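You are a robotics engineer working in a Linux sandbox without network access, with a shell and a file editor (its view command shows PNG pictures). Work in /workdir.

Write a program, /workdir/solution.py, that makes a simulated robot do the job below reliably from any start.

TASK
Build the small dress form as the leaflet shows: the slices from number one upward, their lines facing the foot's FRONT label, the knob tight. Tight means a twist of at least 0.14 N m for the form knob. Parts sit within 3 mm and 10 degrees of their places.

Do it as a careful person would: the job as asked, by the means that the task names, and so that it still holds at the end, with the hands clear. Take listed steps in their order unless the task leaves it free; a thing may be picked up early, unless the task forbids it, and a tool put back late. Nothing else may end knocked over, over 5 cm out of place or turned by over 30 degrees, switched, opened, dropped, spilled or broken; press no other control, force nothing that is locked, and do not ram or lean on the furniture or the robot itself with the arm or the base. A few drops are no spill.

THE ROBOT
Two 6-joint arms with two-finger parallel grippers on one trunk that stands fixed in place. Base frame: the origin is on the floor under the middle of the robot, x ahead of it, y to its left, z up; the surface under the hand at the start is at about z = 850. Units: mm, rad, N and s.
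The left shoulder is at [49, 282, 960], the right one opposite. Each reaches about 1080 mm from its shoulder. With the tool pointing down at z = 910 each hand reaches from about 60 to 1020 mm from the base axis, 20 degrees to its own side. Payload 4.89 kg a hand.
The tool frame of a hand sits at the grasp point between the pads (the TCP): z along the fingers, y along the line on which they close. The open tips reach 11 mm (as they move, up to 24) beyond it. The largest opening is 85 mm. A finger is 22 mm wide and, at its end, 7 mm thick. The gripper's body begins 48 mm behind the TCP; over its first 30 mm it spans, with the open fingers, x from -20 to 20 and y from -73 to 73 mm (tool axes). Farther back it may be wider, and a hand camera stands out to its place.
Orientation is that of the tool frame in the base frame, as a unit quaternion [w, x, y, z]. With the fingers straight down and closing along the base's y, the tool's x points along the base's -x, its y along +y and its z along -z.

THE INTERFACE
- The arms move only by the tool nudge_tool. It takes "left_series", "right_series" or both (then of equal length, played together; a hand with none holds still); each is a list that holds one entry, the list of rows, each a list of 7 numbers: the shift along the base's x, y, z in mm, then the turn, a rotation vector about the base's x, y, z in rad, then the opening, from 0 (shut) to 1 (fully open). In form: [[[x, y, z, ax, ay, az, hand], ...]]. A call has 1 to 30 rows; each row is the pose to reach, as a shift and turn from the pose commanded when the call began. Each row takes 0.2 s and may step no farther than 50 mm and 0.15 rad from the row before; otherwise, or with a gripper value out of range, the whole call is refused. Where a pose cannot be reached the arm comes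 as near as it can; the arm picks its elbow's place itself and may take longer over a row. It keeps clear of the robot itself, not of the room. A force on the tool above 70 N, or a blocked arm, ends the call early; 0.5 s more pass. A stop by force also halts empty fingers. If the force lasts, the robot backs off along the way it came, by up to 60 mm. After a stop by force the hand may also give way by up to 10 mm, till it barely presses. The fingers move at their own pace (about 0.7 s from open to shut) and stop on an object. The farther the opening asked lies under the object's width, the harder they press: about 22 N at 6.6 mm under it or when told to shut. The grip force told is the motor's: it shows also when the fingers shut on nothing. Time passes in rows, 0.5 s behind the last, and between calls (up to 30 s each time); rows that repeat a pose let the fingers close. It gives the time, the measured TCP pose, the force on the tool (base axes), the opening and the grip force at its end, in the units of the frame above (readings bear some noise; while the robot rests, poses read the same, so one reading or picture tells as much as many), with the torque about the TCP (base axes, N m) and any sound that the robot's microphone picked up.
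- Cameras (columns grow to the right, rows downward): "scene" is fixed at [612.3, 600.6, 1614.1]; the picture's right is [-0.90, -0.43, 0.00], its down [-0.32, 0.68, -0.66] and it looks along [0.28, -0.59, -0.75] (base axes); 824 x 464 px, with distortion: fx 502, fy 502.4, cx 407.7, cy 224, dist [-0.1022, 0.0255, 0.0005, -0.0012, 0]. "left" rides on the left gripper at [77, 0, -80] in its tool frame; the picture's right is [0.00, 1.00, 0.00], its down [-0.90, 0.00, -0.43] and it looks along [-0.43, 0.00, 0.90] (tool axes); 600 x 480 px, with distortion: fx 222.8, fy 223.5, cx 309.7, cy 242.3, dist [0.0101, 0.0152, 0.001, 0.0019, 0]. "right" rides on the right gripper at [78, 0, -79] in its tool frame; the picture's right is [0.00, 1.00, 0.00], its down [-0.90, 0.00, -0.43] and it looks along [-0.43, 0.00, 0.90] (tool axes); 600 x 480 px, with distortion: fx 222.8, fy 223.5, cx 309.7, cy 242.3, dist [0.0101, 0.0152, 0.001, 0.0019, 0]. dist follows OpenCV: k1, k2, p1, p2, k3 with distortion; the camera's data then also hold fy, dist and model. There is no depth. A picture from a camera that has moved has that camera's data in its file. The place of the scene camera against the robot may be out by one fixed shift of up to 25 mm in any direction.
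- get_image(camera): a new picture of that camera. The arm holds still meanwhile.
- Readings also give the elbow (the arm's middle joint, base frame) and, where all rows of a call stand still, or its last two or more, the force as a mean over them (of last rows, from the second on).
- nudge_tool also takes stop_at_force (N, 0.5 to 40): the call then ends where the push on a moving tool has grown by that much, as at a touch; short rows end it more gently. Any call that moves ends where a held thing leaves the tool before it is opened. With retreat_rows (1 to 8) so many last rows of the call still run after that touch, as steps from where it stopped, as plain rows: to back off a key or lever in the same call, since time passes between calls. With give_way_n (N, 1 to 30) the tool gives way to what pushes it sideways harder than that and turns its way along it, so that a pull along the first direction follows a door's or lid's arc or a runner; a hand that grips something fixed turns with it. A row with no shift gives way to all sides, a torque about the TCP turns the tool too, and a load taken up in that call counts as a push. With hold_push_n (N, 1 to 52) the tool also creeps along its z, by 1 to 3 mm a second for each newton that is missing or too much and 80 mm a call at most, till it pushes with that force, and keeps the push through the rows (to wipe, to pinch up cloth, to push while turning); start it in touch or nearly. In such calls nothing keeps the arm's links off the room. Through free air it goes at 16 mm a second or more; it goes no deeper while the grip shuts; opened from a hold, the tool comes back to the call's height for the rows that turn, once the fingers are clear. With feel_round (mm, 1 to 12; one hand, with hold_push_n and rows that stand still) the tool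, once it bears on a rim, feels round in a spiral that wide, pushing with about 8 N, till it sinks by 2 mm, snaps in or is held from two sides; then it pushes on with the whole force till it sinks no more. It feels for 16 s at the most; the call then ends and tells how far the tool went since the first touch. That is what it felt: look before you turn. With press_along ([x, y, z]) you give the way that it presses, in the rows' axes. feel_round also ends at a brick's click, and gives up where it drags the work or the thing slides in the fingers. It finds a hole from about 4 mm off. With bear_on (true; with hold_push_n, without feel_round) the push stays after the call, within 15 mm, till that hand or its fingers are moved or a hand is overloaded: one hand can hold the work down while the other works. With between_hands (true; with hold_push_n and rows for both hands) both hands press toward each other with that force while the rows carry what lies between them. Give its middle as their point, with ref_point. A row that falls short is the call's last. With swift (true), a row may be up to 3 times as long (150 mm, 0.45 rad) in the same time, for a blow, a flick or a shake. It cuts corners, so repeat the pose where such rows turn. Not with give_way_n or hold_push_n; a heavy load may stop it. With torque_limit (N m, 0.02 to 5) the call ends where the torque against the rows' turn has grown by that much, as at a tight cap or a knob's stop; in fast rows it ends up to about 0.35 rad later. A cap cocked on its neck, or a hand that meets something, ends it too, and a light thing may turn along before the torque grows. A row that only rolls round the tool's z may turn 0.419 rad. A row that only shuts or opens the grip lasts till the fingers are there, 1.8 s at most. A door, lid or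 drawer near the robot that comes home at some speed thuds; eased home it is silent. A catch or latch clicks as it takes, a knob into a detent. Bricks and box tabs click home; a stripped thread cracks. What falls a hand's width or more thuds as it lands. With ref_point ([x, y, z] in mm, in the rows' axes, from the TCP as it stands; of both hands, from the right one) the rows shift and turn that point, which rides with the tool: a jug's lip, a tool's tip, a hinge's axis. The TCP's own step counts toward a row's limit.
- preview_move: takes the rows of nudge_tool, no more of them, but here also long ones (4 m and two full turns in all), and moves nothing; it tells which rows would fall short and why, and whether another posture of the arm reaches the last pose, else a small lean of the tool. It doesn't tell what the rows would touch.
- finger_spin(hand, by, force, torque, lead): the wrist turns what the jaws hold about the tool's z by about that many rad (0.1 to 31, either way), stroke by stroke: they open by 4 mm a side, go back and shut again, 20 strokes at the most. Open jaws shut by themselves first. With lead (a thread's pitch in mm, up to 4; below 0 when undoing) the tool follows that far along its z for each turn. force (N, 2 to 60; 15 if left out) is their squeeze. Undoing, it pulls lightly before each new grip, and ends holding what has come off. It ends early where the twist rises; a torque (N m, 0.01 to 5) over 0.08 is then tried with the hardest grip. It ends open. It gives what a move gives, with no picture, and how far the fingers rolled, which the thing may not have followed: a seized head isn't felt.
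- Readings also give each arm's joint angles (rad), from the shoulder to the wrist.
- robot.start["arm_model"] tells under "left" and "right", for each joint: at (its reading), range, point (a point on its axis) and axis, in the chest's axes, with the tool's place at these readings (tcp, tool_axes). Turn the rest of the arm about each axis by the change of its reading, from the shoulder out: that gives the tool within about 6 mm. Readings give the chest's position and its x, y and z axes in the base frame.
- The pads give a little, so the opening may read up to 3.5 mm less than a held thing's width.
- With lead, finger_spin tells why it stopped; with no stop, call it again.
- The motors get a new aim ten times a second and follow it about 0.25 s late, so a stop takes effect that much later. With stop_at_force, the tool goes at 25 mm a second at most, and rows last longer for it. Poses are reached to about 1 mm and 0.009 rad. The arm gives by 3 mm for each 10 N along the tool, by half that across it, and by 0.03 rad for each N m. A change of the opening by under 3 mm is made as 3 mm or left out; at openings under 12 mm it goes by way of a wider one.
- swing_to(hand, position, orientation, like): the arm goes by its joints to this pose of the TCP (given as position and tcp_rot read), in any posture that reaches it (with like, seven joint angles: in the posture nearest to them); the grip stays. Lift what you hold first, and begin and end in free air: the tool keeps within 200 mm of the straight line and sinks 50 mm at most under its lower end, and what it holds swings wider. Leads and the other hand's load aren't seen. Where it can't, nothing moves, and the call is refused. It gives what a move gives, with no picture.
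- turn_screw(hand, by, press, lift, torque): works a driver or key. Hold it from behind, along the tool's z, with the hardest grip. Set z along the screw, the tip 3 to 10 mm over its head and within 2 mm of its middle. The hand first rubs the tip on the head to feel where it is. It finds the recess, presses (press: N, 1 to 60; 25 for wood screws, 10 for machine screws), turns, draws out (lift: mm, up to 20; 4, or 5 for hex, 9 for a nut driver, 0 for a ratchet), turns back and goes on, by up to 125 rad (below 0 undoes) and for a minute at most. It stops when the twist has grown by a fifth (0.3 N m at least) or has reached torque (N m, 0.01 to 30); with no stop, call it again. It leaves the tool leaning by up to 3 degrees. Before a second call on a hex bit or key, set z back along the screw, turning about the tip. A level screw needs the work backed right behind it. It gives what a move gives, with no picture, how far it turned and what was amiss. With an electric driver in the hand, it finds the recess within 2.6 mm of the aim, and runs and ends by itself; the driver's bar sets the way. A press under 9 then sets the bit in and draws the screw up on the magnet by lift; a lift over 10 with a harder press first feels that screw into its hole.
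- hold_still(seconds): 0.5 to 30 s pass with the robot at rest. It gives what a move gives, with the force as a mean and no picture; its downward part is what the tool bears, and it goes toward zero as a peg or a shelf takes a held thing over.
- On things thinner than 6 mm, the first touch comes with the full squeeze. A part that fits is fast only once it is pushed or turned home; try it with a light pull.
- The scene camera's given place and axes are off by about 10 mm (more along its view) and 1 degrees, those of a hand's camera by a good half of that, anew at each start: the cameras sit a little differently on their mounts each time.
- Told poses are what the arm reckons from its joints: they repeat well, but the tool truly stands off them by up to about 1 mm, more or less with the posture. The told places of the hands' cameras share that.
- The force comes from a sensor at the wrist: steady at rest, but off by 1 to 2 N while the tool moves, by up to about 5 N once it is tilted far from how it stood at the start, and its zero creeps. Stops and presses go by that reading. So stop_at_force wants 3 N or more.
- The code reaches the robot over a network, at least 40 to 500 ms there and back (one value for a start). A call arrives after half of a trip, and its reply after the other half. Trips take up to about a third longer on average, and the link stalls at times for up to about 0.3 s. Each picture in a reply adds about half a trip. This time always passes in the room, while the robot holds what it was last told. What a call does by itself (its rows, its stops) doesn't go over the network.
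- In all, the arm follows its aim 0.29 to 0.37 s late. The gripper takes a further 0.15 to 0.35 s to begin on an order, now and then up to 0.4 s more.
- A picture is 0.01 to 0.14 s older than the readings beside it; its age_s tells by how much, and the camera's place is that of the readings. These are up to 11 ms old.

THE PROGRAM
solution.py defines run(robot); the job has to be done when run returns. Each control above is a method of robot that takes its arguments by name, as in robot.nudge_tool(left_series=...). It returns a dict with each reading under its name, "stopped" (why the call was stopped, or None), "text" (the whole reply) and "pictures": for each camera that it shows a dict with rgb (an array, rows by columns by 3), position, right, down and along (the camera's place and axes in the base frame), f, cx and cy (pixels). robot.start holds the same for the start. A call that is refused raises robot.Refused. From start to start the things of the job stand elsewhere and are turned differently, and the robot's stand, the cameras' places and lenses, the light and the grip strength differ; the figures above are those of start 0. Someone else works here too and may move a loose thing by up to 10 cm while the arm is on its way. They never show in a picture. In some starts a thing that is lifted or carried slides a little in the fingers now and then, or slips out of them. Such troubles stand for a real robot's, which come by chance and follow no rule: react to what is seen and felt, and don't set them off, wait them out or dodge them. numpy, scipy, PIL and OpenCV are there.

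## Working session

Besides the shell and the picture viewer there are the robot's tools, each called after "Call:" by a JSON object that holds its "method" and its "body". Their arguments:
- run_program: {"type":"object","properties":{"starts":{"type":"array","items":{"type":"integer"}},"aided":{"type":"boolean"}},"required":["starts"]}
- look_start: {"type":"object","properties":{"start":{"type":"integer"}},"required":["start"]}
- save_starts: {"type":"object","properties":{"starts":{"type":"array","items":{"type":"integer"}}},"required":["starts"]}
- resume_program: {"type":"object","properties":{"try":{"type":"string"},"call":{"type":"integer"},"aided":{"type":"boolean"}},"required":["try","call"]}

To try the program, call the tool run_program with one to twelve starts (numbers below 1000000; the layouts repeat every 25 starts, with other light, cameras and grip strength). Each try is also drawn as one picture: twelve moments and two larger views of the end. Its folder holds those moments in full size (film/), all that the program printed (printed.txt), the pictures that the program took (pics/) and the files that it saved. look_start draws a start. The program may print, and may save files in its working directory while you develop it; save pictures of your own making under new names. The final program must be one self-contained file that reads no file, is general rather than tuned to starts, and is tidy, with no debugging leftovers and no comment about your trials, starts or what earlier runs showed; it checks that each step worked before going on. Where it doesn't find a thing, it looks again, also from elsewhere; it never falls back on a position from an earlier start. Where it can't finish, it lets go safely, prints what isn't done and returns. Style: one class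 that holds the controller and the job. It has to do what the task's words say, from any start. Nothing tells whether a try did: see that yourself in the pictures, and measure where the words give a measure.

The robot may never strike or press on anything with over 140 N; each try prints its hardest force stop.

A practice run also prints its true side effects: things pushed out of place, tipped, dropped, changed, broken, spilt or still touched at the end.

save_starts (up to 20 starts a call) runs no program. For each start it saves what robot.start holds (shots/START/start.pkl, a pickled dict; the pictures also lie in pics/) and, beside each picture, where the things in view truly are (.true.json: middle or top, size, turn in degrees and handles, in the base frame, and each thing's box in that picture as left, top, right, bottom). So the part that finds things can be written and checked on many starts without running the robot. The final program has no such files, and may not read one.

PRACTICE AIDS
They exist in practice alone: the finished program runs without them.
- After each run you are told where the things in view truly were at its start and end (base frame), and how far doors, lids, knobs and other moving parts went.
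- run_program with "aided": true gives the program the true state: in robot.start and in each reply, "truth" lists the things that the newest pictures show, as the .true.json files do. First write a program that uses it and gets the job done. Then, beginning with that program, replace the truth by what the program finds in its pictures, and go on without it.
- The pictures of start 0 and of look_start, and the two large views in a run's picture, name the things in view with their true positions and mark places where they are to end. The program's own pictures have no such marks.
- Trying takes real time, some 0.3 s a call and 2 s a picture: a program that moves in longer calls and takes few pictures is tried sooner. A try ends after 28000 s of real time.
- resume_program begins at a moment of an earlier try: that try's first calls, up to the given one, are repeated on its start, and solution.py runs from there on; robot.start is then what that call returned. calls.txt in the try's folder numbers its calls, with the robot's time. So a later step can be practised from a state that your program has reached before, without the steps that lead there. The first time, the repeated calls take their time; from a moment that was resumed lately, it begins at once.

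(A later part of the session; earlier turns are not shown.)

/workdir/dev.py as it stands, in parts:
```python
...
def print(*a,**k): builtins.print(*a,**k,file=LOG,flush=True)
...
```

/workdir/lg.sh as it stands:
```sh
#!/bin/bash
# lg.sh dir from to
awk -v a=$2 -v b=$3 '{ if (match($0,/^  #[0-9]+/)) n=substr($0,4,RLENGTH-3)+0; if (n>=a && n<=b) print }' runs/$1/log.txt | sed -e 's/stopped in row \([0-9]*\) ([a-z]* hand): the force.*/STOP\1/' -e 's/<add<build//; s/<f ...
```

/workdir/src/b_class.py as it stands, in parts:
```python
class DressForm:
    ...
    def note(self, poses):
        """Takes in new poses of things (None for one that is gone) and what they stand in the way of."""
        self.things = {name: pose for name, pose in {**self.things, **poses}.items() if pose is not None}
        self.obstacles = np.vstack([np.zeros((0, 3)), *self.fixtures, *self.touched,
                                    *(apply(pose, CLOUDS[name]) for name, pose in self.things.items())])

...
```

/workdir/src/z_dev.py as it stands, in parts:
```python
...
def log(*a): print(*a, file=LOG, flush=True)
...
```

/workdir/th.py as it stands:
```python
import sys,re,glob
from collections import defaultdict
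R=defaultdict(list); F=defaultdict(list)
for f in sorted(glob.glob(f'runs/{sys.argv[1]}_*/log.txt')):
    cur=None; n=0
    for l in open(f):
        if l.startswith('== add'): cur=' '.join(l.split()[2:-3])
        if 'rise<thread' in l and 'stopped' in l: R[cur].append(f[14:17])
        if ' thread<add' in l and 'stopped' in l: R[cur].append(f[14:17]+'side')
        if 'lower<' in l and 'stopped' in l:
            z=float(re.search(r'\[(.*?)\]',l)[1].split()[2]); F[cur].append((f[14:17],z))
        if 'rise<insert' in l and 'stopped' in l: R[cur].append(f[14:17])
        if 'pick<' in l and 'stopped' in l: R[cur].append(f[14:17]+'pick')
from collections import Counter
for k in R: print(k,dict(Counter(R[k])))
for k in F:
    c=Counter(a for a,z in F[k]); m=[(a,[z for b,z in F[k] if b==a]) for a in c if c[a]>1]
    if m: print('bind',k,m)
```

Call:
{"method": "run_program", "body": {"starts": [165,166,167,169,174,164,170,172,186,182,159,152]}}

```text
start 165: the program ran to its end; ended at 1448 s after 619 calls; force stops 0; side effects: none; picture: runs/032_start165/film.png
truly, at the start (base frame, mm): form pole middle [679.0, -86.0, 875.0], turned 0.0 degrees; form stem middle [955.0, 7.0, 860.0], turned -162.0 degrees; hem plate middle [746.0, 88.0, 864.0], turned -85.0 degrees; black cork slice middle [771.0, -338.0, 865.0], turned -90.0 degrees; purple cork slice middle [861.0, 178.0, 865.0], turned -90.0 degrees; blue cork slice middle [772.0, -454.0, 865.0], turned -90.0 degrees; teal cork slice middle [858.0, 294.0, 865.0], turned -90.0 degrees; green cork slice middle [769.0, -222.0, 865.0], turned -90.0 degrees; yellow cork slice middle [680.0, 178.0, 865.0], turned -90.0 degrees; orange cork slice middle [680.0, -454.0, 865.0], turned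 -90.0 degrees; red cork slice middle [680.0, 294.0, 865.0], turned -90.0 degrees; pink cork slice middle [853.0, -454.0, 865.0], turned -90.0 degrees; beige cork slice middle [764.0, 198.0, 865.0], turned 72.0 degrees; grey cork slice middle [682.0, -338.0, 865.0], turned -90.0 degrees; cream cork slice middle [776.0, 328.0, 865.0], turned 121.0 degrees; white cork slice middle [850.0, -370.0, 865.0], turned 92.0 degrees
truly, at the end (base frame, mm): form pole middle [806.0, -79.0, 1001.0], turned 88.0 degrees; hem plate middle [805.0, -79.0, 918.0], turned -90.0 degrees; black cork slice middle [806.0, -79.0, 929.0], turned -90.0 degrees; purple cork slice middle [808.0, -79.0, 942.0], turned -90.0 degrees; blue cork slice middle [807.0, -79.0, 955.0], turned -91.0 degrees; teal cork slice middle [806.0, -79.0, 968.0], turned -91.0 degrees; green cork slice middle [804.0, -79.0, 981.0], turned -91.0 degrees; yellow cork slice middle [804.0, -79.0, 994.0], turned -91.0 degrees; orange cork slice middle [804.0, -79.0, 1007.0], turned -92.0 degrees; red cork slice middle [804.0, -79.0, 1019.0], turned -92.0 degrees; pink cork slice middle [801.0, -79.0, 1032.0], turned -92.0 degrees; beige cork slice middle [803.0, -79.0, 1045.0], turned -92.0 degrees; grey cork slice middle [806.0, -79.0, 1058.0], turned -92.0 degrees; cream cork slice middle [807.0, -79.0, 1071.0], turned -92.0 degrees; white cork slice middle [807.0, -79.0, 1084.0], turned -92.0 degrees; form neck middle [806.0, -79.0, 1098.0], turned 88.0 degrees
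the dress form is built
calls 619 real 5317 built 19

start 166: the program ran to its end; ended at 1798 s after 724 calls; force stops 0; side effects: none; picture: runs/032_start166/film.png
truly, at the start (base frame, mm): form pole middle [679.0, 64.0, 875.0], turned 0.0 degrees; form stem middle [951.0, 77.0, 860.0], turned 112.0 degrees; hem plate middle [770.0, 212.0, 864.0], turned -90.0 degrees; black cork slice middle [771.0, -188.0, 865.0], turned -90.0 degrees; purple cork slice middle [861.0, 328.0, 865.0], turned -90.0 degrees; blue cork slice middle [772.0, -304.0, 865.0], turned -90.0 degrees; teal cork slice middle [858.0, 444.0, 865.0], turned -90.0 degrees; green cork slice middle [754.0, -76.0, 865.0], turned 111.0 degrees; yellow cork slice middle [680.0, 328.0, 865.0], turned -90.0 degrees; orange cork slice middle [688.0, -283.0, 865.0], turned -38.0 degrees; red cork slice middle [680.0, 444.0, 865.0], turned -90.0 degrees; pink cork slice middle [853.0, -304.0, 865.0], turned -90.0 degrees; beige cork slice middle [767.0, 328.0, 865.0], turned -90.0 degrees; grey cork slice middle [682.0, -188.0, 865.0], turned -90.0 degrees; cream cork slice middle [767.0, 426.0, 865.0], turned -32.0 degrees; white cork slice middle [858.0, -208.0, 865.0], turned 106.0 degrees
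truly, at the end (base frame, mm): form pole middle [805.0, 70.0, 1001.0], turned 88.0 degrees; form stem middle [805.0, 70.0, 903.0], turned 89.0 degrees; hem plate middle [805.0, 70.0, 918.0], turned -91.0 degrees; black cork slice middle [806.0, 70.0, 929.0], turned -91.0 degrees; purple cork slice middle [808.0, 70.0, 942.0], turned -92.0 degrees; blue cork slice middle [807.0, 70.0, 955.0], turned -92.0 degrees; teal cork slice middle [805.0, 70.0, 968.0], turned -92.0 degrees; green cork slice middle [804.0, 71.0, 981.0], turned -91.0 degrees; yellow cork slice middle [804.0, 70.0, 994.0], turned -91.0 degrees; orange cork slice middle [804.0, 70.0, 1007.0], turned -91.0 degrees; red cork slice middle [804.0, 70.0, 1020.0], turned -92.0 degrees; pink cork slice middle [801.0, 71.0, 1032.0], turned -92.0 degrees; beige cork slice middle [803.0, 71.0, 1045.0], turned -92.0 degrees; grey cork slice middle [806.0, 70.0, 1058.0], turned -93.0 degrees; cream cork slice middle [807.0, 70.0, 1071.0], turned -93.0 degrees; white cork slice middle [807.0, 70.0, 1084.0], turned -93.0 degrees
the slice 6 slipped out of the fingers
the neck cap slipped out of the fingers
the dress form is built
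calls 724 real 5207 built 19

start 167: the program ran to its end; ended at 1439 s after 640 calls; force stops 0; side effects: none; picture: runs/032_start167/film.png
truly, at the start (base frame, mm): form pole middle [679.0, 64.0, 875.0], turned 0.0 degrees; form stem middle [950.0, 125.0, 860.0], turned 155.0 degrees; hem plate middle [735.0, 189.0, 864.0], turned -117.0 degrees; black cork slice middle [771.0, -188.0, 865.0], turned -90.0 degrees; purple cork slice middle [867.0, 311.0, 865.0], turned -159.0 degrees; blue cork slice middle [772.0, -304.0, 865.0], turned -90.0 degrees; teal cork slice middle [852.0, 462.0, 865.0], turned -175.0 degrees; green cork slice middle [769.0, -72.0, 865.0], turned -90.0 degrees; yellow cork slice middle [680.0, 328.0, 865.0], turned -90.0 degrees; orange cork slice middle [692.0, -285.0, 865.0], turned -119.0 degrees; red cork slice middle [680.0, 444.0, 865.0], turned -90.0 degrees; pink cork slice middle [853.0, -304.0, 865.0], turned -90.0 degrees; beige cork slice middle [755.0, 316.0, 865.0], turned -102.0 degrees; grey cork slice middle [682.0, -188.0, 865.0], turned -90.0 degrees; cream cork slice middle [771.0, 444.0, 865.0], turned -90.0 degrees; white cork slice middle [858.0, -188.0, 865.0], turned -90.0 degrees
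truly, at the end (base frame, mm): form pole middle [806.0, 70.0, 1001.0], turned 87.0 degrees; form stem middle [805.0, 70.0, 903.0], turned -90.0 degrees; hem plate middle [806.0, 70.0, 918.0], turned -90.0 degrees; black cork slice middle [807.0, 70.0, 929.0], turned -90.0 degrees; purple cork slice middle [808.0, 70.0, 942.0], turned -90.0 degrees; blue cork slice middle [807.0, 70.0, 955.0], turned -90.0 degrees; teal cork slice middle [806.0, 70.0, 968.0], turned -90.0 degrees; green cork slice middle [804.0, 71.0, 981.0], turned -90.0 degrees; yellow cork slice middle [804.0, 71.0, 994.0], turned -91.0 degrees; orange cork slice middle [804.0, 71.0, 1007.0], turned -92.0 degrees; red cork slice middle [804.0, 71.0, 1020.0], turned -92.0 degrees; pink cork slice middle [801.0, 71.0, 1032.0], turned -92.0 degrees; beige cork slice middle [803.0, 71.0, 1045.0], turned -92.0 degrees; grey cork slice middle [806.0, 71.0, 1058.0], turned -92.0 degrees; cream cork slice middle [807.0, 71.0, 1071.0], turned -92.0 degrees; white cork slice middle [806.0, 71.0, 1084.0], turned -92.0 degrees
the dress form is built
calls 640 real 5288 built 19

start 169: the program ran to its end; ended at 1636 s after 651 calls; force stops 0; side effects: none; picture: runs/032_start169/film.png
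truly, at the start (base frame, mm): form pole middle [729.0, 14.0, 875.0], turned 0.0 degrees; form stem middle [908.0, 190.0, 869.0], turned -90.0 degrees; hem plate middle [812.0, 197.0, 864.0], turned 70.0 degrees; black cork slice middle [821.0, -238.0, 865.0], turned -90.0 degrees; purple cork slice middle [897.0, 290.0, 865.0], turned 88.0 degrees; blue cork slice middle [822.0, -354.0, 865.0], turned -90.0 degrees; teal cork slice middle [908.0, 394.0, 865.0], turned -90.0 degrees; green cork slice middle [827.0, -140.0, 865.0], turned 70.0 degrees; yellow cork slice middle [730.0, 278.0, 865.0], turned -90.0 degrees; orange cork slice middle [730.0, -354.0, 865.0], turned -90.0 degrees; red cork slice middle [741.0, 397.0, 865.0], turned -130.0 degrees; pink cork slice middle [903.0, -354.0, 865.0], turned -90.0 degrees; beige cork slice middle [814.0, 302.0, 865.0], turned -177.0 degrees; grey cork slice middle [732.0, -238.0, 865.0], turned -90.0 degrees; cream cork slice middle [821.0, 394.0, 865.0], turned -90.0 degrees; white cork slice middle [916.0, -250.0, 865.0], turned 176.0 degrees
truly, at the end (base frame, mm): form pole middle [855.0, 21.0, 1001.0], turned 88.0 degrees; form stem middle [854.0, 21.0, 903.0], turned -92.0 degrees; hem plate middle [854.0, 21.0, 918.0], turned 88.0 degrees; black cork slice middle [855.0, 21.0, 929.0], turned -92.0 degrees; purple cork slice middle [857.0, 21.0, 942.0], turned -92.0 degrees; blue cork slice middle [856.0, 21.0, 955.0], turned -92.0 degrees; teal cork slice middle [855.0, 21.0, 968.0], turned -92.0 degrees; green cork slice middle [853.0, 21.0, 981.0], turned -91.0 degrees; yellow cork slice middle [853.0, 21.0, 994.0], turned -91.0 degrees; orange cork slice middle [853.0, 21.0, 1007.0], turned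 -92.0 degrees; red cork slice middle [853.0, 21.0, 1020.0], turned -92.0 degrees; pink cork slice middle [850.0, 21.0, 1032.0], turned -92.0 degrees; beige cork slice middle [852.0, 21.0, 1045.0], turned -92.0 degrees; grey cork slice middle [855.0, 21.0, 1058.0], turned -92.0 degrees; cream cork slice middle [856.0, 21.0, 1071.0], turned -92.0 degrees; white cork slice middle [856.0, 21.0, 1084.0], turned -92.0 degrees
the dress form is built
calls 651 real 5798 built 19

start 174: the program ran to its end; ended at 1628 s after 647 calls; force stops 0; side effects: none; picture: runs/032_start174/film.png
truly, at the start (base frame, mm): form pole middle [679.0, 14.0, 875.0], turned 0.0 degrees; form stem middle [947.0, 46.0, 860.0], turned 67.0 degrees; hem plate middle [741.0, 180.0, 864.0], turned -153.0 degrees; black cork slice middle [771.0, -238.0, 865.0], turned -90.0 degrees; purple cork slice middle [861.0, 278.0, 865.0], turned -90.0 degrees; blue cork slice middle [772.0, -354.0, 865.0], turned -90.0 degrees; teal cork slice middle [858.0, 394.0, 865.0], turned -90.0 degrees; green cork slice middle [787.0, -138.0, 865.0], turned -53.0 degrees; yellow cork slice middle [680.0, 278.0, 865.0], turned -90.0 degrees; orange cork slice middle [680.0, -354.0, 865.0], turned -90.0 degrees; red cork slice middle [680.0, 394.0, 865.0], turned -90.0 degrees; pink cork slice middle [853.0, -354.0, 865.0], turned -90.0 degrees; beige cork slice middle [767.0, 278.0, 865.0], turned -90.0 degrees; grey cork slice middle [682.0, -238.0, 865.0], turned -90.0 degrees; cream cork slice middle [771.0, 394.0, 865.0], turned -90.0 degrees; white cork slice middle [871.0, -231.0, 865.0], turned 68.0 degrees
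truly, at the end (base frame, mm): form pole middle [805.0, 20.0, 1001.0], turned 88.0 degrees; form stem middle [804.0, 20.0, 903.0], turned 90.0 degrees; hem plate middle [804.0, 20.0, 918.0], turned 90.0 degrees; black cork slice middle [805.0, 20.0, 929.0], turned -91.0 degrees; purple cork slice middle [807.0, 20.0, 942.0], turned -91.0 degrees; blue cork slice middle [806.0, 20.0, 955.0], turned -91.0 degrees; teal cork slice middle [805.0, 20.0, 968.0], turned -91.0 degrees; green cork slice middle [803.0, 21.0, 981.0], turned -91.0 degrees; yellow cork slice middle [803.0, 21.0, 994.0], turned -91.0 degrees; orange cork slice middle [803.0, 21.0, 1007.0], turned -92.0 degrees; red cork slice middle [803.0, 21.0, 1020.0], turned -92.0 degrees; pink cork slice middle [800.0, 21.0, 1032.0], turned -92.0 degrees; beige cork slice middle [802.0, 21.0, 1045.0], turned -92.0 degrees; grey cork slice middle [805.0, 21.0, 1058.0], turned -92.0 degrees; cream cork slice middle [806.0, 21.0, 1071.0], turned -92.0 degrees; white cork slice middle [805.0, 21.0, 1084.0], turned -92.0 degrees
the slice 7 slipped out of the fingers
the dress form is built
calls 647 real 5690 built 19

start 164: the program ran to its end; ended at 1691 s after 622 calls; force stops 0; side effects: none; picture: runs/032_start164/film.png
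truly, at the start (base frame, mm): form pole middle [729.0, -36.0, 875.0], turned 0.0 degrees; form stem middle [976.0, 93.0, 864.0], turned -92.0 degrees; hem plate middle [810.0, 88.0, 864.0], turned -144.0 degrees; black cork slice middle [821.0, -288.0, 865.0], turned -90.0 degrees; purple cork slice middle [911.0, 228.0, 865.0], turned -90.0 degrees; blue cork slice middle [822.0, -404.0, 865.0], turned -90.0 degrees; teal cork slice middle [904.0, 359.0, 865.0], turned -130.0 degrees; green cork slice middle [819.0, -172.0, 865.0], turned -90.0 degrees; yellow cork slice middle [730.0, 228.0, 865.0], turned -90.0 degrees; orange cork slice middle [730.0, -404.0, 865.0], turned -90.0 degrees; red cork slice middle [747.0, 354.0, 865.0], turned 10.0 degrees; pink cork slice middle [903.0, -404.0, 865.0], turned -90.0 degrees; beige cork slice middle [817.0, 228.0, 865.0], turned -90.0 degrees; grey cork slice middle [732.0, -288.0, 865.0], turned -90.0 degrees; cream cork slice middle [821.0, 344.0, 865.0], turned -90.0 degrees; white cork slice middle [908.0, -288.0, 865.0], turned -90.0 degrees
truly, at the end (base frame, mm): form pole middle [855.0, -30.0, 1001.0], turned 88.0 degrees; hem plate middle [855.0, -30.0, 918.0], turned 90.0 degrees; black cork slice middle [856.0, -30.0, 929.0], turned -91.0 degrees; purple cork slice middle [857.0, -31.0, 942.0], turned -91.0 degrees; blue cork slice middle [857.0, -30.0, 955.0], turned -91.0 degrees; teal cork slice middle [855.0, -30.0, 968.0], turned -91.0 degrees; green cork slice middle [854.0, -30.0, 981.0], turned -90.0 degrees; yellow cork slice middle [853.0, -30.0, 994.0], turned -90.0 degrees; orange cork slice middle [854.0, -30.0, 1007.0], turned -91.0 degrees; red cork slice middle [853.0, -30.0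, 1020.0], turned -91.0 degrees; pink cork slice middle [851.0, -30.0, 1032.0], turned -91.0 degrees; beige cork slice middle [852.0, -30.0, 1045.0], turned -91.0 degrees; grey cork slice middle [855.0, -30.0, 1058.0], turned -91.0 degrees; cream cork slice middle [856.0, -30.0, 1071.0], turned -91.0 degrees; white cork slice middle [856.0, -30.0, 1084.0], turned -91.0 degrees; form neck middle [855.0, -30.0, 1098.0], turned -91.0 degrees
the dress form is built
calls 622 real 5556 built 19

start 170: the program ran to its end; ended at 1643 s after 655 calls; force stops 0; side effects: none; picture: runs/032_start170/film.png
truly, at the start (base frame, mm): form pole middle [679.0, -35.0, 875.0], turned 0.0 degrees; form stem middle [898.0, 85.0, 869.0], turned 151.0 degrees; hem plate middle [648.0, 8.0, 864.0], turned 100.0 degrees; black cork slice middle [771.0, -288.0, 865.0], turned -90.0 degrees; purple cork slice middle [861.0, 228.0, 865.0], turned -90.0 degrees; blue cork slice middle [772.0, -404.0, 865.0], turned -90.0 degrees; teal cork slice middle [858.0, 344.0, 865.0], turned -90.0 degrees; green cork slice middle [769.0, -172.0, 865.0], turned -90.0 degrees; yellow cork slice middle [680.0, 228.0, 865.0], turned -90.0 degrees; orange cork slice middle [664.0, -394.0, 865.0], turned -121.0 degrees; red cork slice middle [673.0, 362.0, 865.0], turned 179.0 degrees; pink cork slice middle [853.0, -404.0, 865.0], turned -90.0 degrees; beige cork slice middle [767.0, 228.0, 865.0], turned -90.0 degrees; grey cork slice middle [682.0, -288.0, 865.0], turned -90.0 degrees; cream cork slice middle [771.0, 344.0, 865.0], turned -90.0 degrees; white cork slice middle [858.0, -288.0, 865.0], turned -90.0 degrees
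truly, at the end (base frame, mm): form stem middle [804.0, -30.0, 903.0], turned -90.0 degrees; hem plate middle [804.0, -30.0, 918.0], turned 90.0 degrees; black cork slice middle [805.0, -30.0, 929.0], turned -91.0 degrees; purple cork slice middle [806.0, -30.0, 942.0], turned -92.0 degrees; blue cork slice middle [806.0, -30.0, 955.0], turned -92.0 degrees; teal cork slice middle [804.0, -30.0, 968.0], turned -92.0 degrees; green cork slice middle [803.0, -29.0, 981.0], turned -91.0 degrees; yellow cork slice middle [803.0, -29.0, 994.0], turned -91.0 degrees; orange cork slice middle [803.0, -29.0, 1007.0], turned -92.0 degrees; red cork slice middle [802.0, -29.0, 1020.0], turned -92.0 degrees; pink cork slice middle [800.0, -29.0, 1032.0], turned -92.0 degrees; beige cork slice middle [801.0, -29.0, 1045.0], turned -92.0 degrees; grey cork slice middle [804.0, -29.0, 1058.0], turned -92.0 degrees; cream cork slice middle [805.0, -29.0, 1071.0], turned -92.0 degrees; white cork slice middle [805.0, -29.0, 1084.0], turned -92.0 degrees; form neck middle [804.0, -29.0, 1098.0], turned -92.0 degrees
the stem is not on its seat
the fingers missed the knob
the dress form is built
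calls 655 real 5665 built 19

start 172: the program ran to its end; ended at 1522 s after 618 calls; force stops 0; side effects: none; picture: runs/032_start172/film.png
truly, at the start (base frame, mm): form pole middle [679.0, -86.0, 875.0], turned 0.0 degrees; form stem middle [854.0, 62.0, 869.0], turned 144.0 degrees; hem plate middle [750.0, 51.0, 864.0], turned 42.0 degrees; black cork slice middle [771.0, -338.0, 865.0], turned -90.0 degrees; purple cork slice middle [861.0, 178.0, 865.0], turned -90.0 degrees; blue cork slice middle [772.0, -454.0, 865.0], turned -90.0 degrees; teal cork slice middle [858.0, 294.0, 865.0], turned -90.0 degrees; green cork slice middle [769.0, -222.0, 865.0], turned -90.0 degrees; yellow cork slice middle [680.0, 178.0, 865.0], turned -90.0 degrees; orange cork slice middle [680.0, -454.0, 865.0], turned -90.0 degrees; red cork slice middle [680.0, 272.0, 865.0], turned 28.0 degrees; pink cork slice middle [853.0, -454.0, 865.0], turned -90.0 degrees; beige cork slice middle [767.0, 178.0, 865.0], turned -90.0 degrees; grey cork slice middle [672.0, -336.0, 865.0], turned 107.0 degrees; cream cork slice middle [771.0, 294.0, 865.0], turned -90.0 degrees; white cork slice middle [858.0, -338.0, 865.0], turned -90.0 degrees
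truly, at the end (base frame, mm): form pole middle [805.0, -80.0, 1001.0], turned 88.0 degrees; hem plate middle [805.0, -79.0, 918.0], turned -90.0 degrees; black cork slice middle [806.0, -79.0, 929.0], turned -90.0 degrees; purple cork slice middle [807.0, -79.0, 942.0], turned -91.0 degrees; blue cork slice middle [807.0, -80.0, 955.0], turned -91.0 degrees; teal cork slice middle [805.0, -80.0, 968.0], turned -91.0 degrees; green cork slice middle [804.0, -79.0, 981.0], turned -90.0 degrees; yellow cork slice middle [803.0, -79.0, 994.0], turned -91.0 degrees; orange cork slice middle [804.0, -80.0, 1007.0], turned -91.0 degrees; red cork slice middle [804.0, -79.0, 1020.0], turned -92.0 degrees; pink cork slice middle [801.0, -79.0, 1032.0], turned -92.0 degrees; beige cork slice middle [802.0, -79.0, 1045.0], turned -92.0 degrees; grey cork slice middle [805.0, -80.0, 1058.0], turned -93.0 degrees; cream cork slice middle [807.0, -80.0, 1071.0], turned -93.0 degrees; white cork slice middle [806.0, -80.0, 1084.0], turned -93.0 degrees; form neck middle [806.0, -80.0, 1098.0], turned 87.0 degrees
the stem is not on its seat
the dress form is built
calls 618 real 5154 built 19

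start 186: the program ran to its end; ended at 1809 s after 761 calls; force stops 0; side effects: none; picture: runs/032_start186/film.png
truly, at the start (base frame, mm): form pole middle [679.0, -36.0, 875.0], turned 0.0 degrees; form stem middle [917.0, 96.0, 860.0], turned 165.0 degrees; hem plate middle [686.0, 405.0, 863.0], turned -83.0 degrees; black cork slice middle [771.0, -288.0, 865.0], turned -90.0 degrees; purple cork slice middle [861.0, 228.0, 865.0], turned -90.0 degrees; blue cork slice middle [772.0, -404.0, 865.0], turned -90.0 degrees; teal cork slice middle [858.0, 344.0, 865.0], turned -90.0 degrees; green cork slice middle [769.0, -172.0, 865.0], turned -90.0 degrees; yellow cork slice middle [680.0, 228.0, 865.0], turned -90.0 degrees; orange cork slice middle [680.0, -404.0, 865.0], turned -90.0 degrees; red cork slice middle [678.0, 322.0, 865.0], turned -2.0 degrees; pink cork slice middle [860.0, -390.0, 865.0], turned -132.0 degrees; beige cork slice middle [767.0, 228.0, 865.0], turned -90.0 degrees; grey cork slice middle [669.0, -274.0, 865.0], turned 75.0 degrees; cream cork slice middle [771.0, 344.0, 865.0], turned -90.0 degrees; white cork slice middle [858.0, -288.0, 865.0], turned -90.0 degrees
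truly, at the end (base frame, mm): form pole middle [805.0, -30.0, 1001.0], turned 88.0 degrees; form stem middle [804.0, -30.0, 903.0], turned 89.0 degrees; hem plate middle [804.0, -30.0, 918.0], turned 89.0 degrees; black cork slice middle [806.0, -30.0, 929.0], turned -91.0 degrees; purple cork slice middle [807.0, -30.0, 942.0], turned -92.0 degrees; blue cork slice middle [807.0, -30.0, 955.0], turned -92.0 degrees; teal cork slice middle [805.0, -30.0, 968.0], turned -91.0 degrees; green cork slice middle [803.0, -30.0, 981.0], turned -90.0 degrees; yellow cork slice middle [803.0, -30.0, 994.0], turned -91.0 degrees; orange cork slice middle [803.0, -30.0, 1007.0], turned -91.0 degrees; red cork slice middle [803.0, -30.0, 1020.0], turned -91.0 degrees; pink cork slice middle [800.0, -30.0, 1032.0], turned -91.0 degrees; beige cork slice middle [802.0, -30.0, 1045.0], turned -91.0 degrees; grey cork slice middle [806.0, -30.0, 1058.0], turned -91.0 degrees; cream cork slice middle [806.0, -30.0, 1071.0], turned -91.0 degrees; white cork slice middle [806.0, -30.0, 1084.0], turned -91.0 degrees
the slice 3 slipped out of the fingers
the slice 12 slipped out of the fingers
the dress form is built
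calls 761 real 5591 built 19

start 182: the program ran to its end; ended at 1640 s after 645 calls; force stops 0; side effects: none; picture: runs/032_start182/film.png
truly, at the start (base frame, mm): form pole middle [679.0, 14.0, 875.0], turned 0.0 degrees; form stem middle [845.0, 199.0, 869.0], turned -75.0 degrees; hem plate middle [682.0, 173.0, 864.0], turned 127.0 degrees; black cork slice middle [775.0, -246.0, 865.0], turned 44.0 degrees; purple cork slice middle [868.0, 261.0, 865.0], turned -2.0 degrees; blue cork slice middle [772.0, -354.0, 865.0], turned -90.0 degrees; teal cork slice middle [858.0, 394.0, 865.0], turned -90.0 degrees; green cork slice middle [761.0, -147.0, 865.0], turned -2.0 degrees; yellow cork slice middle [680.0, 278.0, 865.0], turned -90.0 degrees; orange cork slice middle [680.0, -354.0, 865.0], turned -90.0 degrees; red cork slice middle [680.0, 394.0, 865.0], turned -90.0 degrees; pink cork slice middle [853.0, -354.0, 865.0], turned -90.0 degrees; beige cork slice middle [767.0, 278.0, 865.0], turned -90.0 degrees; grey cork slice middle [682.0, -238.0, 865.0], turned -90.0 degrees; cream cork slice middle [768.0, 423.0, 865.0], turned 149.0 degrees; white cork slice middle [858.0, -238.0, 865.0], turned -90.0 degrees
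truly, at the end (base frame, mm): form pole middle [805.0, 20.0, 1001.0], turned 88.0 degrees; form stem middle [805.0, 20.0, 903.0], turned -91.0 degrees; hem plate middle [805.0, 20.0, 918.0], turned 89.0 degrees; black cork slice middle [806.0, 20.0, 929.0], turned -91.0 degrees; purple cork slice middle [808.0, 20.0, 942.0], turned -91.0 degrees; blue cork slice middle [807.0, 20.0, 955.0], turned -91.0 degrees; teal cork slice middle [805.0, 20.0, 968.0], turned -91.0 degrees; green cork slice middle [804.0, 20.0, 981.0], turned -90.0 degrees; yellow cork slice middle [804.0, 20.0, 994.0], turned -90.0 degrees; orange cork slice middle [804.0, 20.0, 1007.0], turned -90.0 degrees; red cork slice middle [804.0, 20.0, 1020.0], turned -90.0 degrees; pink cork slice middle [801.0, 20.0, 1032.0], turned -91.0 degrees; beige cork slice middle [803.0, 20.0, 1045.0], turned -91.0 degrees; grey cork slice middle [806.0, 20.0, 1058.0], turned -91.0 degrees; cream cork slice middle [807.0, 20.0, 1071.0], turned -91.0 degrees; white cork slice middle [807.0, 20.0, 1084.0], turned -91.0 degrees
the dress form is built
calls 645 real 5245 built 19

start 159: the program ran to its end; ended at 1874 s after 701 calls; force stops 0; side effects: none; picture: runs/032_start159/film.png
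truly, at the start (base frame, mm): form pole middle [729.0, 14.0, 875.0], turned 0.0 degrees; form stem middle [917.0, 124.0, 869.0], turned -87.0 degrees; hem plate middle [708.0, 177.0, 864.0], turned -12.0 degrees; black cork slice middle [834.0, -239.0, 865.0], turned 165.0 degrees; purple cork slice middle [911.0, 278.0, 865.0], turned -90.0 degrees; blue cork slice middle [822.0, -354.0, 865.0], turned -90.0 degrees; teal cork slice middle [908.0, 394.0, 865.0], turned -90.0 degrees; green cork slice middle [831.0, -133.0, 865.0], turned 11.0 degrees; yellow cork slice middle [730.0, 278.0, 865.0], turned -90.0 degrees; orange cork slice middle [730.0, -354.0, 865.0], turned -90.0 degrees; red cork slice middle [730.0, 394.0, 865.0], turned -90.0 degrees; pink cork slice middle [903.0, -354.0, 865.0], turned -90.0 degrees; beige cork slice middle [830.0, 268.0, 865.0], turned 106.0 degrees; grey cork slice middle [732.0, -238.0, 865.0], turned -90.0 degrees; cream cork slice middle [821.0, 394.0, 865.0], turned -90.0 degrees; white cork slice middle [928.0, -257.0, 865.0], turned 176.0 degrees
truly, at the end (base frame, mm): form pole middle [855.0, 20.0, 1001.0], turned 90.0 degrees; form stem middle [853.0, 20.0, 903.0], turned -91.0 degrees; hem plate middle [854.0, 20.0, 918.0], turned 89.0 degrees; black cork slice middle [855.0, 20.0, 929.0], turned -91.0 degrees; purple cork slice middle [857.0, 20.0, 942.0], turned -91.0 degrees; blue cork slice middle [856.0, 20.0, 955.0], turned -91.0 degrees; teal cork slice middle [855.0, 20.0, 968.0], turned -90.0 degrees; green cork slice middle [853.0, 20.0, 981.0], turned -89.0 degrees; yellow cork slice middle [853.0, 20.0, 994.0], turned -90.0 degrees; orange cork slice middle [854.0, 21.0, 1007.0], turned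 -89.0 degrees; red cork slice middle [853.0, 20.0, 1020.0], turned -92.0 degrees; pink cork slice middle [851.0, 21.0, 1032.0], turned -92.0 degrees; beige cork slice middle [853.0, 20.0, 1045.0], turned -92.0 degrees; grey cork slice middle [856.0, 21.0, 1058.0], turned -92.0 degrees; cream cork slice middle [857.0, 20.0, 1071.0], turned -92.0 degrees; white cork slice middle [857.0, 20.0, 1084.0], turned -92.0 degrees
the dress form is built
calls 701 real 6209 built 19

start 152: the program ran to its end; ended at 1445 s after 607 calls; force stops 0; side effects: none; picture: runs/032_start152/film.png
truly, at the start (base frame, mm): form pole middle [679.0, -136.0, 875.0], turned 0.0 degrees; form stem middle [934.0, 103.0, 860.0], turned 8.0 degrees; hem plate middle [659.0, -119.0, 864.0], turned 149.0 degrees; black cork slice middle [771.0, -388.0, 865.0], turned -90.0 degrees; purple cork slice middle [861.0, 128.0, 865.0], turned -90.0 degrees; blue cork slice middle [772.0, -504.0, 865.0], turned -90.0 degrees; teal cork slice middle [858.0, 244.0, 865.0], turned -90.0 degrees; green cork slice middle [769.0, -272.0, 865.0], turned -90.0 degrees; yellow cork slice middle [670.0, 121.0, 865.0], turned 20.0 degrees; orange cork slice middle [680.0, -482.0, 865.0], turned -173.0 degrees; red cork slice middle [680.0, 244.0, 865.0], turned -90.0 degrees; pink cork slice middle [853.0, -504.0, 865.0], turned -90.0 degrees; beige cork slice middle [767.0, 128.0, 865.0], turned -90.0 degrees; grey cork slice middle [669.0, -369.0, 865.0], turned 153.0 degrees; cream cork slice middle [771.0, 244.0, 865.0], turned -90.0 degrees; white cork slice middle [850.0, -359.0, 865.0], turned -38.0 degrees
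truly, at the end (base frame, mm): form pole middle [806.0, -130.0, 1001.0], turned 89.0 degrees; hem plate middle [805.0, -130.0, 918.0], turned -91.0 degrees; black cork slice middle [806.0, -130.0, 929.0], turned -91.0 degrees; purple cork slice middle [808.0, -130.0, 942.0], turned -91.0 degrees; blue cork slice middle [807.0, -130.0, 955.0], turned -91.0 degrees; teal cork slice middle [806.0, -130.0, 968.0], turned -91.0 degrees; green cork slice middle [804.0, -130.0, 981.0], turned -89.0 degrees; yellow cork slice middle [804.0, -130.0, 994.0], turned -90.0 degrees; orange cork slice middle [804.0, -130.0, 1007.0], turned -90.0 degrees; red cork slice middle [804.0, -130.0, 1020.0], turned -90.0 degrees; pink cork slice middle [801.0, -130.0, 1032.0], turned -90.0 degrees; beige cork slice middle [803.0, -130.0, 1045.0], turned -90.0 degrees; grey cork slice middle [806.0, -130.0, 1058.0], turned -91.0 degrees; cream cork slice middle [807.0, -130.0, 1071.0], turned -91.0 degrees; white cork slice middle [807.0, -130.0, 1084.0], turned -91.0 degrees; form neck middle [807.0, -130.0, 1098.0], turned 89.0 degrees
the dress form is built
calls 607 real 5218 built 19
```

```bash
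cd /workdir; cat > kn2.py <<'E'
import sys,re,glob
for f in sorted(glob.glob(f'runs/{sys.argv[1]}*/log.txt')):
    L=open(f).read().split('\n'); i=next((k for k,l in enumerate(L) if l.startswith('== add knob')),None)
    if i is None: continue
    out=[]; fits=[]
    for l in L[i:]:
        if 'fit <genexpr>' in l: m=re.search(r'> ([\d.]+) at \[\s*\S+\s+\S+\s+(\S+?)\s*\]',l); fits.append((float(m[1]),m[2]))
        if l.startswith('!!'): out.append('<'+l[11:50]+'>')
        m=re.match(r'\s+#(\d+) (\d+)s (\S+) ([lr]) \[(.*?)\] F \[(.*?)\] T \[(.*?)\] w ([\d.]+) ?(.*)',l)
        if not m: continue
        who=m[3]; tz=float(m[7].split(',')[2]); note=m[9]
        if who.startswith('rise<start_knob') and 'stopped' in note: out.append('p')
        elif who.startswith('stroke'):
            shut=tz; r=re.search(r'stopped in row (\d+)',note)
            if r: out.append(f'H{r[1]}:')
            last=1
        elif who.startswith('open_to<stroke') and float(m[8])>35: out.append(f'{round(100*(shut-tz))} ')
        if re.search('heard|leant|reach',note): out.append('{'+note[:60]+'}')
    print(f[-11:-8],''.join(out),[max(fits[k:k+4]) for k in range(0,len(fits),4)])
E
python3 kn2.py 032; python3 th.py '032' | cut -c1-250; for s in 170 172; do grep -B9 -A1 "TROUBLE the stem is not" runs/032_start$s/log.txt | cut -c1-150; grep -m4 "like" runs/032_start$s/log.txt; done; grep -h "like stem" -A1 runs/03[02]*/log.txt | grep like | awk '{printf "%s ", $3} NR%2==0 {printf "| "}'; sed -n '/^def likeness/,/^def peaks/p' src/a_head.py
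```

```text
152 p8 1 1 3 0 6 -3 5 6 0 0 -1 3 5 0 4 0 1 3 1 0 1 0 0 12 H5:17 H6:18  [(0.76, '1147.6')]
159 ppppppppp3 3 2 1 1 -2 9 5 4 0 -3 1 1 2 6 -1 -2 1 5 2 1 2 0 -2 31 H5:35 H6:32  [(0.68, '1147.7')]
164 p4 1 2 0 3 1 4 1 -4 1 13 2 -1 0 7 -5 4 2 3 -1 9 3 -5 2 H5:23 H5:9  [(0.85, '1146.9')]
165 1 3 5 -1 1 4 3 1 -1 -3 0 6 -1 0 4 10 H7:2 7 3 4 1 7 -2 -3 22 H6:16 H5:25  [(0.73, '1146.9')]
166 p2 -2 -1 5 1 -3 0 1 2 3 0 1 4 -1 2 0 1 2 4 2 3 1 -2 7 H6:41 H4:33  [(0.83, '1146.7')]
167 3 3 3 4 3 10 H6:5 3 1 H5:4 0 4 0 -1 2 9 1 3 H8:2 1 3 H7:3 4 5 23 H5:17 H5:16  [(0.76, '1147.8')]
169 ppp4 1 -3 2 2 2 8 2 3 6 2 1 1 -6 -1 -1 -1 3 -3 4 3 0 -2 4 42 H5:42 H5:28  [(0.74, '1147.5')]
170 <the fingers missed the knob #451>p2 2 7 1 1 2 5 7 4 3 1 3 4 5 2 1 2 5 0 4 2 4 2 -3 15 H6:30 H4:38  [(0.74, '1146.7')]
172 5 6 -2 0 5 5 4 0 4 -3 2 4 0 0 6 4 1 6 3 6 5 3 5 3 36 H5:15 H5:15  [(0.84, '1147.1')]
174 -2 2 2 6 4 7 1 0 1 1 3 -2 6 3 2 1 0 5 -2 4 5 2 1 2 H6:29 H5:14  [(0.66, '1147.2')]
182 p2 3 3 1 3 9 6 3 1 4 5 6 3 1 3 0 2 1 2 2 3 5 1 4 42 H6:26 H6:22  [(0.56, '1146.8')]
186 pp6 1 -2 -1 -1 2 2 2 -1 5 -1 1 2 0 5 2 3 2 8 0 2 2 3 5 2 H5:21 H6:25  [(0.71, '1147.3')]
pole {'166': 1}
slice 7 {'174pick': 1}
slice 3 {'186pick': 1}
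  #77 205s rise<slip_over<thread r [ 805.3  -39.1 1142.4] F [-1.6 -2.  -0.5] T [0.25, -0.07, -0.17] w 26.8 
  #78 215s lower<thread<add r [804.5 -38.8 926.6] F [-1.2 -1.8 -0.4] T [0.22, -0.04, -0.12] w 26.8 
  #79 217s lower<thread<add r [804.5 -38.6 921.3] F [-1.3 -2.3  0.4] T [0.32, -0.03, -0.12] w 26.8 stopped in row 8 (right hand): the force on the too
  #80 219s open_to<let_go<thread r [804.5 -38.6 921.4] F [-1.3 -2.5 -0.2] T [0.33, -0.07, -0.15] w 43.2 
  #81 221s rise<let_go<thread r [804.6 -38.6 925.7] F [-1.5 -2.8 -0.7] T [0.38, -0.07, -0.19] w 43.2 
  #82 223s let_go<thread<add r [803.8 -88.  958.9] F [-1.5 -2.5 -0.9] T [0.29, -0.03, -0.14] w 43.2 
  #83 pic right
    like stem 0.49 [804.2 -28.9 913. ]
    like foot 0.51 [803.5 -30.5 893. ]
!! TROUBLE the stem is not on its seat #83
== recover stem #83 real 466s
    like stem 0.49 [804.2 -28.9 913. ]
    like foot 0.51 [803.5 -30.5 893. ]
    like stem 0.80 [803.8 -29.  913. ]
    like foot 0.54 [803.9 -28.9 893. ]
  #78 196s rise<slip_over<thread r [ 805.1  -89.2 1142.8] F [ 1.2 -0.9  0.1] T [0.06, 0.06, 0.12] w 26.9 
  #79 206s lower<thread<add r [805.3 -88.7 927.3] F [ 1.1 -0.7 -0.1] T [0.09, 0.06, 0.12] w 26.9 
  #80 208s lower<thread<add r [805.4 -88.4 921. ] F [ 1.2 -0.1  1.2] T [0.08, 0.06, 0.11] w 26.9 stopped in row 9 (right hand): the force on the tool 
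  #81 210s open_to<let_go<thread r [805.4 -88.4 921. ] F [ 1.2 -0.5  0.1] T [0.05, 0.06, 0.11] w 43.3 
  #82 212s rise<let_go<thread r [805.5 -88.3 925. ] F [ 1.1 -0.6 -0.4] T [0.14, 0.06, 0.09] w 43.3 
  #83 213s let_go<thread<add r [ 804.9 -137.8  959.5] F [ 0.9 -0.8 -0.4] T [0.08, 0.08, 0.12] w 43.3 
  #84 pic right
    like stem 0.43 [805.4 -79.8 913. ]
    like foot 0.54 [805.1 -80.4 893. ]
!! TROUBLE the stem is not on its seat #84
== recover stem #84 real 438s
    like stem 0.43 [805.4 -79.8 913. ]
    like foot 0.54 [805.1 -80.4 893. ]
    like stem 0.66 [805.7 -79.8 913. ]
    like foot 0.48 [805.3 -79.4 893. ]
0.73 0.32 | 0.72 -0.09 | 0.60 0.55 | -0.12 0.67 | 0.49 -0.08 | 0.62 0.52 | -0.07 0.73 | 0.48 -0.05 | -0.12 0.67 | -0.13 0.67 | 0.62 0.47 | 0.48 -0.16 | 0.66 0.53 | -0.02 0.72 | 0.47 -0.03 | -0.20 0.62 | -0.15 0.62 | -0.24 0.61 | -0.19 0.65 | -0.19 0.64 | 0.82 0.42 | -0.11 0.73 | 0.50 -0.12 | 0.58 0.47 | 0.01 0.76 | 0.47 -0.10 | 0.67 0.48 | 0.03 0.67 | 0.53 0.05 | 0.62 0.55 | -0.04 0.66 | 0.50 -0.08 | 0.71 0.50 | -0.04 0.79 | 0.44 -0.14 | 0.49 0.51 | 0.80 0.54 | -0.16 0.43 | 0.54 0.66 | 0.48 -0.11 | 0.77 0.49 | -0.12 0.62 | 0.54 -0.11 | 0.58 0.41 | -0.11 def likeness(name, pose, views):
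    """How well the outline and the colour of a part at about this pose match the views."""
    pose, share = fit(SHAPES[name], pose, views, (1.5, 1.5, 0.05, 0.005, 0.005, 0.05), (3, 2, 1.5))
    misses = []
    for view in views:
        pixels = project(view, apply(pose, 0.8 * SHAPES[name][1][1]))
        colours = sample(view.image, pixels)[sample(view.free, pixels) > 0]
        misses.append(colour_miss(name, np.median(colours, axis=0), view.white) if len(colours) else 0.3)
    return share - np.mean(misses)


def top_view(view, z, step=1.5):
    """The picture laid onto the plane at height z: colours, what is in view, and x and y of each cell."""
    radius = np.clip(1.5 * (view.camera[2, 3] - z), 60, 350)
    steps = np.arange(-radius, radius + 0.1, step)
    below = pose_of((*view.camera[:2, 3], z))
    colours, shown = patch(view, below, steps, steps)
    shown &= np.hypot(*np.meshgrid(steps, steps)) < radius
    return colours, shown, steps + below[0, 3], steps + below[1, 3]


def board_colour(view):
    """The colour of the white board: the palest large area under the camera."""
    colours, shown = top_view(view, LEVEL, 6.0)[:2]
    colours = colours[shown] if shown.any() else np.full((1, 3), 200.0)
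    return np.median(colours[colours.min(1) >= np.percentile(colours.min(1), 75)], axis=0)


def peaks(score, size, least):
```

```bash
cd /workdir && python3 - <<'E'
import glob,re,collections
R=collections.defaultdict(list); N=[]
for f in glob.glob('runs/03[02]*/log.txt')+glob.glob('runs/029*/log.txt'):
    L=open(f).read().split('\n'); rec=False
    i=0
    while i<len(L):
        l=L[i]
        if l.startswith('== add'): rec=False
        if l.startswith('== recover'): rec=True
        m=re.match(r'\s+like (.*?) (-?\d\.\d+) ',l)
        if m:
            n=re.match(r'\s+like (.*?) (-?\d\.\d+) ',L[i+1]); i+=1
            (N.append((f[9:17],m[1],float(m[2]),float(n[2]))) if rec else R[m[1]].append((round(float(m[2])-float(n[2]),2),float(m[2]))))
        i+=1
for k,v in R.items(): print(k,len(v),sorted(v)[:3],'min own',min(x[1] for x in v))
print([x[1:] for x in N])
E
./lg.sh 032_start170 440 500 | grep -v "look_from\|^   \|^ [a-z]* [a-z0-9]* *\[" | head -30;  grep -A12 "TROUBLE the fingers missed the knob" runs/032_start170/log.txt | head -3; grep "^   knob" runs/032_start170/log.txt
```

```text
stem 35 [(-0.11, 0.43), (-0.06, 0.49), (-0.02, 0.49)] min own 0.43
hem plate 35 [(0.62, 0.65), (0.66, 0.71), (0.68, 0.69)] min own 0.63
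slice 1 34 [(0.53, 0.57), (0.66, 0.68), (0.67, 0.72)] min own 0.57
slice 2 34 [(0.8, 0.79), (0.81, 0.81), (0.81, 0.82)] min own 0.76
slice 3 34 [(0.64, 0.74), (0.68, 0.77), (0.69, 0.71)] min own 0.7
slice 4 34 [(0.34, 0.65), (0.41, 0.68), (0.44, 0.71)] min own 0.65
slice 5 34 [(0.8, 0.73), (0.85, 0.8), (0.87, 0.75)] min own 0.68
slice 6 34 [(0.63, 0.76), (0.72, 0.74), (0.74, 0.82)] min own 0.73
slice 7 34 [(0.63, 0.73), (0.65, 0.63), (0.65, 0.74)] min own 0.63
slice 8 34 [(0.87, 0.75), (0.88, 0.77), (0.89, 0.83)] min own 0.7
slice 9 34 [(0.76, 0.5), (0.86, 0.6), (0.86, 0.66)] min own 0.5
slice 10 34 [(0.55, 0.64), (0.61, 0.71), (0.62, 0.73)] min own 0.64
slice 11 34 [(0.45, 0.63), (0.55, 0.74), (0.55, 0.77)] min own 0.63
slice 12 34 [(0.25, 0.64), (0.27, 0.58), (0.27, 0.58)] min own 0.54
slice 13 34 [(0.04, 0.61), (0.06, 0.47), (0.09, 0.63)] min own 0.47
neck 33 [(0.09, 0.79), (0.15, 0.7), (0.18, 0.82)] min own 0.7
neck cap 33 [(0.63, 0.46), (0.67, 0.51), (0.69, 0.49)] min own 0.41
[('neck', -0.04, 0.84), ('neck', -0.05, 0.82), ('neck', -0.02, 0.82), ('neck', -0.02, 0.75), ('slice 3', 0.0, 0.78), ('slice 12', 0.07, 0.84), ('stem', -0.12, 0.67), ('stem', -0.13, 0.67), ('hem plate', -0.15, 0.48), ('slice 2', 0.04, 0.87), ('slice 6', -0.04, 0.73), ('stem', 0.8, 0.54), ('stem', -0.2, 0.62), ('stem', -0.15, 0.62), ('stem', -0.24, 0.61), ('stem', -0.19, 0.65), ('stem', -0.19, 0.64), ('hem plate', -0.1, 0.72), ('neck', -0.07, 0.87), ('stem', 0.66, 0.48), ('neck', -0.02, 0.65), ('slice 7', 0.15, 0.82), ('slice 6', -0.18, 0.83), ('neck cap', -0.11, 0.86), ('hem plate', -0.16, 0.66), ('hem plate', -0.15, 0.69), ('hem plate', -0.15, 0.63), ('hem plate', -0.12, 0.63), ('neck cap', 0.09, 0.87), ('neck', -0.01, 0.78), ('neck', 0.02, 0.75), ('neck', -0.05, 0.74), ('neck', 0.01, 0.78),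 ('hem plate', -0.13, 0.5), ('slice 1', -0.01, 0.9), ('slice 1', -0.01, 0.85), ('slice 1', 0.03, 0.85), ('slice 1', 0.02, 0.87), ('stem', 0.78, 0.52), ('neck cap', -0.19, 0.8)]
 #440 1046s lower<thread<add l [ 800.8 -16. 1131.9] F [3.8 1.6 2.3] w 34.0 STOP8
 #441 1048s open_to<let_go<thread l [ 800.8 -16. 1131.8] F [3.6 2. 1.2] w 48.8 
 #442 1050s rise<let_go<thread l [ 800.8 -15.9 1135.8] F [3.5 2.1 0.6] w 48.8 
 #443 1051s let_go<thread<add l [ 788.3 30.9 1170.2] F [3.4 2.1 0.7] w 48.8 
 like neck cap 0.41 [ 803. -27.1 1116.3]
 like neck -0.44 [ 804.6 -28.1 1106.3]
== add knob #444 real 1780s
 plan knob right lean -42 open 42.0 final
 #445 1057s go<pick l [ 449.6 399.3 1150.1] F [-0.5 1. 0.4] w 48.8 
 #446 1061s go<pick r [ 848.7 -200.8 941.1] F [-0.8 -0.3 -0.9] w 41.5 
 fit pick 1.00 at [ 856.4 -200.3 884. ] moved [-0.9 -0.5 -0. ]
 #448 1063s pick r [ 847.4 -201.1 911. ] F [-1.1 -0.6 -1. ] w 41.5 
 #449 1065s pick r [ 847.6 -200.9 886.5] F [-0.8 -0.5 -0.5] w 41.5 
 #450 1067s open_to<pick<fetch r [ 847.6 -201. 886.6] F [-1.2 -0.5 -0.8] w 0.0 
 #451 1070s open_to<pick<fetch r [ 847.6 -201. 886.6] F [-1.3 -0.6 -0.9] w 41.5 
!! TROUBLE the fingers missed the knob #451
== recover knob #451 real 1798s
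 #452 1073s free_hands<recover<attempt r [ 847.5 -201.3 941.2] F [-0.9 -0.6 -1.3] w 41.5 
 stock 
== add knob #494 real 1893s
 plan knob right lean -42 open 41.944332004203694 final
 #495 1175s go<pick r [ 827.3 -146.4 941.5] F [-1.1 -0.8 -0.3] w 41.5 
 fit pick 1.00 at [ 834.1 -143.6 884. ] moved [-1. -0.4 -0. ]
 #497 1177s pick r [ 826. -146.9 911.3] F [-0.8 -0.5 -0.7] w 41.5 
 #498 1180s pick r [ 825.7 -147.1 886.2] F [-0.9 -0.5 -0.3] w 41.5 
 #499 1182s open_to<pick<fetch r [ 825.7 -147.2 886.2] F [-1. -0.5 -0.1] w 26.8 
 #500 1184s rise<pick<fetch r [ 826. -146.9 941.6] F [-1.2 -0.2 -1.2] w 26.8 
!! TROUBLE the fingers missed the knob #451
== recover knob #451 real 1798s
  #452 1073s free_hands<recover<attempt r [ 847.5 -201.3  941.2] F [-0.9 -0.6 -1.3] T [0.18, -0.18, -0.02] w 41.5 
   knob [ 857.3 -199.8  871.5] yaw 4 tilt 0
   knob [ 857.3 -199.8  871.5] yaw 4 tilt 0
   knob [ 835.1 -143.1  871.5] yaw -8 tilt 0
```

```bash
cd /workdir && python3 - <<'E'
import glob,re
out=[]
for f in sorted(glob.glob('runs/03[02]*/log.txt')+glob.glob('runs/029*/log.txt')):
    L=open(f).read().split('\n'); z={}; off=None; hand=None
    for l in L:
        if l.startswith('== add stem'): break
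        m=re.match(r'\s+plan pole (.)',l)
        if m: hand=m[1]
        m=re.match(r'\s+#(\d+) (\d+)s (\S+) ([lr]) \[(.*?)\]',l)
        if m:
            z[m[4]]=float(m[5].split()[2])
            if m[3].startswith('lower<insert'): last=z[m[4]]-off-869
        m=re.match(r'\s+load \S+ \[(.*?)\]',l)
        if m and hand: off=z[hand]-float(m[1].split()[2])
    out.append(round(last,1))
print(sorted(out))
E
python3 - <<'E'
import ast,re,collections
src=open('/workdir/src/a_head.py').read()+open('/workdir/src/b_class.py').read()
T=ast.parse(src); names=[n.name for n in ast.walk(T) if isinstance(n,ast.FunctionDef)]+[t.id for n in T.body if isinstance(n,ast.Assign) for t in n.targets if isinstance(t,ast.Name)]
print([n for n in names if len(re.findall(r'\b'+n+r'\b',src))<2]); print(collections.Counter(len(l)//10*10 for l in src.split('\n') if len(l)>=120))
for i,l in enumerate(src.split('\n')):
    if len(l)>128: print(i+1,len(l),l.strip()[:60])
E
python3 -m pyflakes solution.py 2>&1 | head -3; sed -n '/^def facing/,/^def likeness/p' src/a_head.py | tail -8
```

```text
[-2.3, -1.8, -1.6, -1.5, -1.4, -1.4, -1.3, -1.3, -1.2, -1.1, -1.0, -0.9, -0.9, -0.8, -0.6, -0.5, -0.5, -0.4, -0.4, -0.4, -0.4, -0.3, -0.3, -0.3, -0.2, -0.2, -0.2, -0.0, -0.0, 0.3, 0.5, 0.5, 0.8, 0.8, 1.0, 3.0]
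['run', '__init__']
Counter({120: 23, 130: 8, 140: 1, 150: 1})
148 129 solids.append(np.vstack([ring(r, r, r, z, count=48) for r, z
354 132 step = np.linalg.solve((rows.T * trust) @ rows + np.diag(spr
646 132 pose, share = best_of(refined(name, guess, views, board, rea
884 129 ways += [way + [pose] for way in islice((way for way in near
889 131 left = left[next(i for i in range(len(left) - 1, 0, -1) if i
997 134 self.note({**dict.fromkeys(loose), **settle([sighting for si
1056 140 return shifted(seat, (SOCKET_DEPTH + 12 if name == 'pole' el
1080 152 fits, cost = toward[2] < -0.3 and (seat @ grip.pose)[2, 0] >
1188 130 starts = [scan(shape, [guess @ pose_of(-sink * UP, turn(pitc
1283 130 pose, share = best_of(fit(shape, guess, views, (0.5, 0.5, 0.
1294 135 for tool in [*islice((tool for tool in asides if self.gap(ha
1391 135 knob, share = best_of(fit(SHAPES['knob'], shifted(seat, heig
python3.13: No module named pyflakes
    return sum(np.nansum(front_mark(name, pose, view) - front_mark(name, pose @ HALF_TURN, view)) for view in views)


def faced(name, pose, views):
    return pose if facing(name, pose, views) >= 0 else pose @ HALF_TURN


def likeness(name, pose, views):
```

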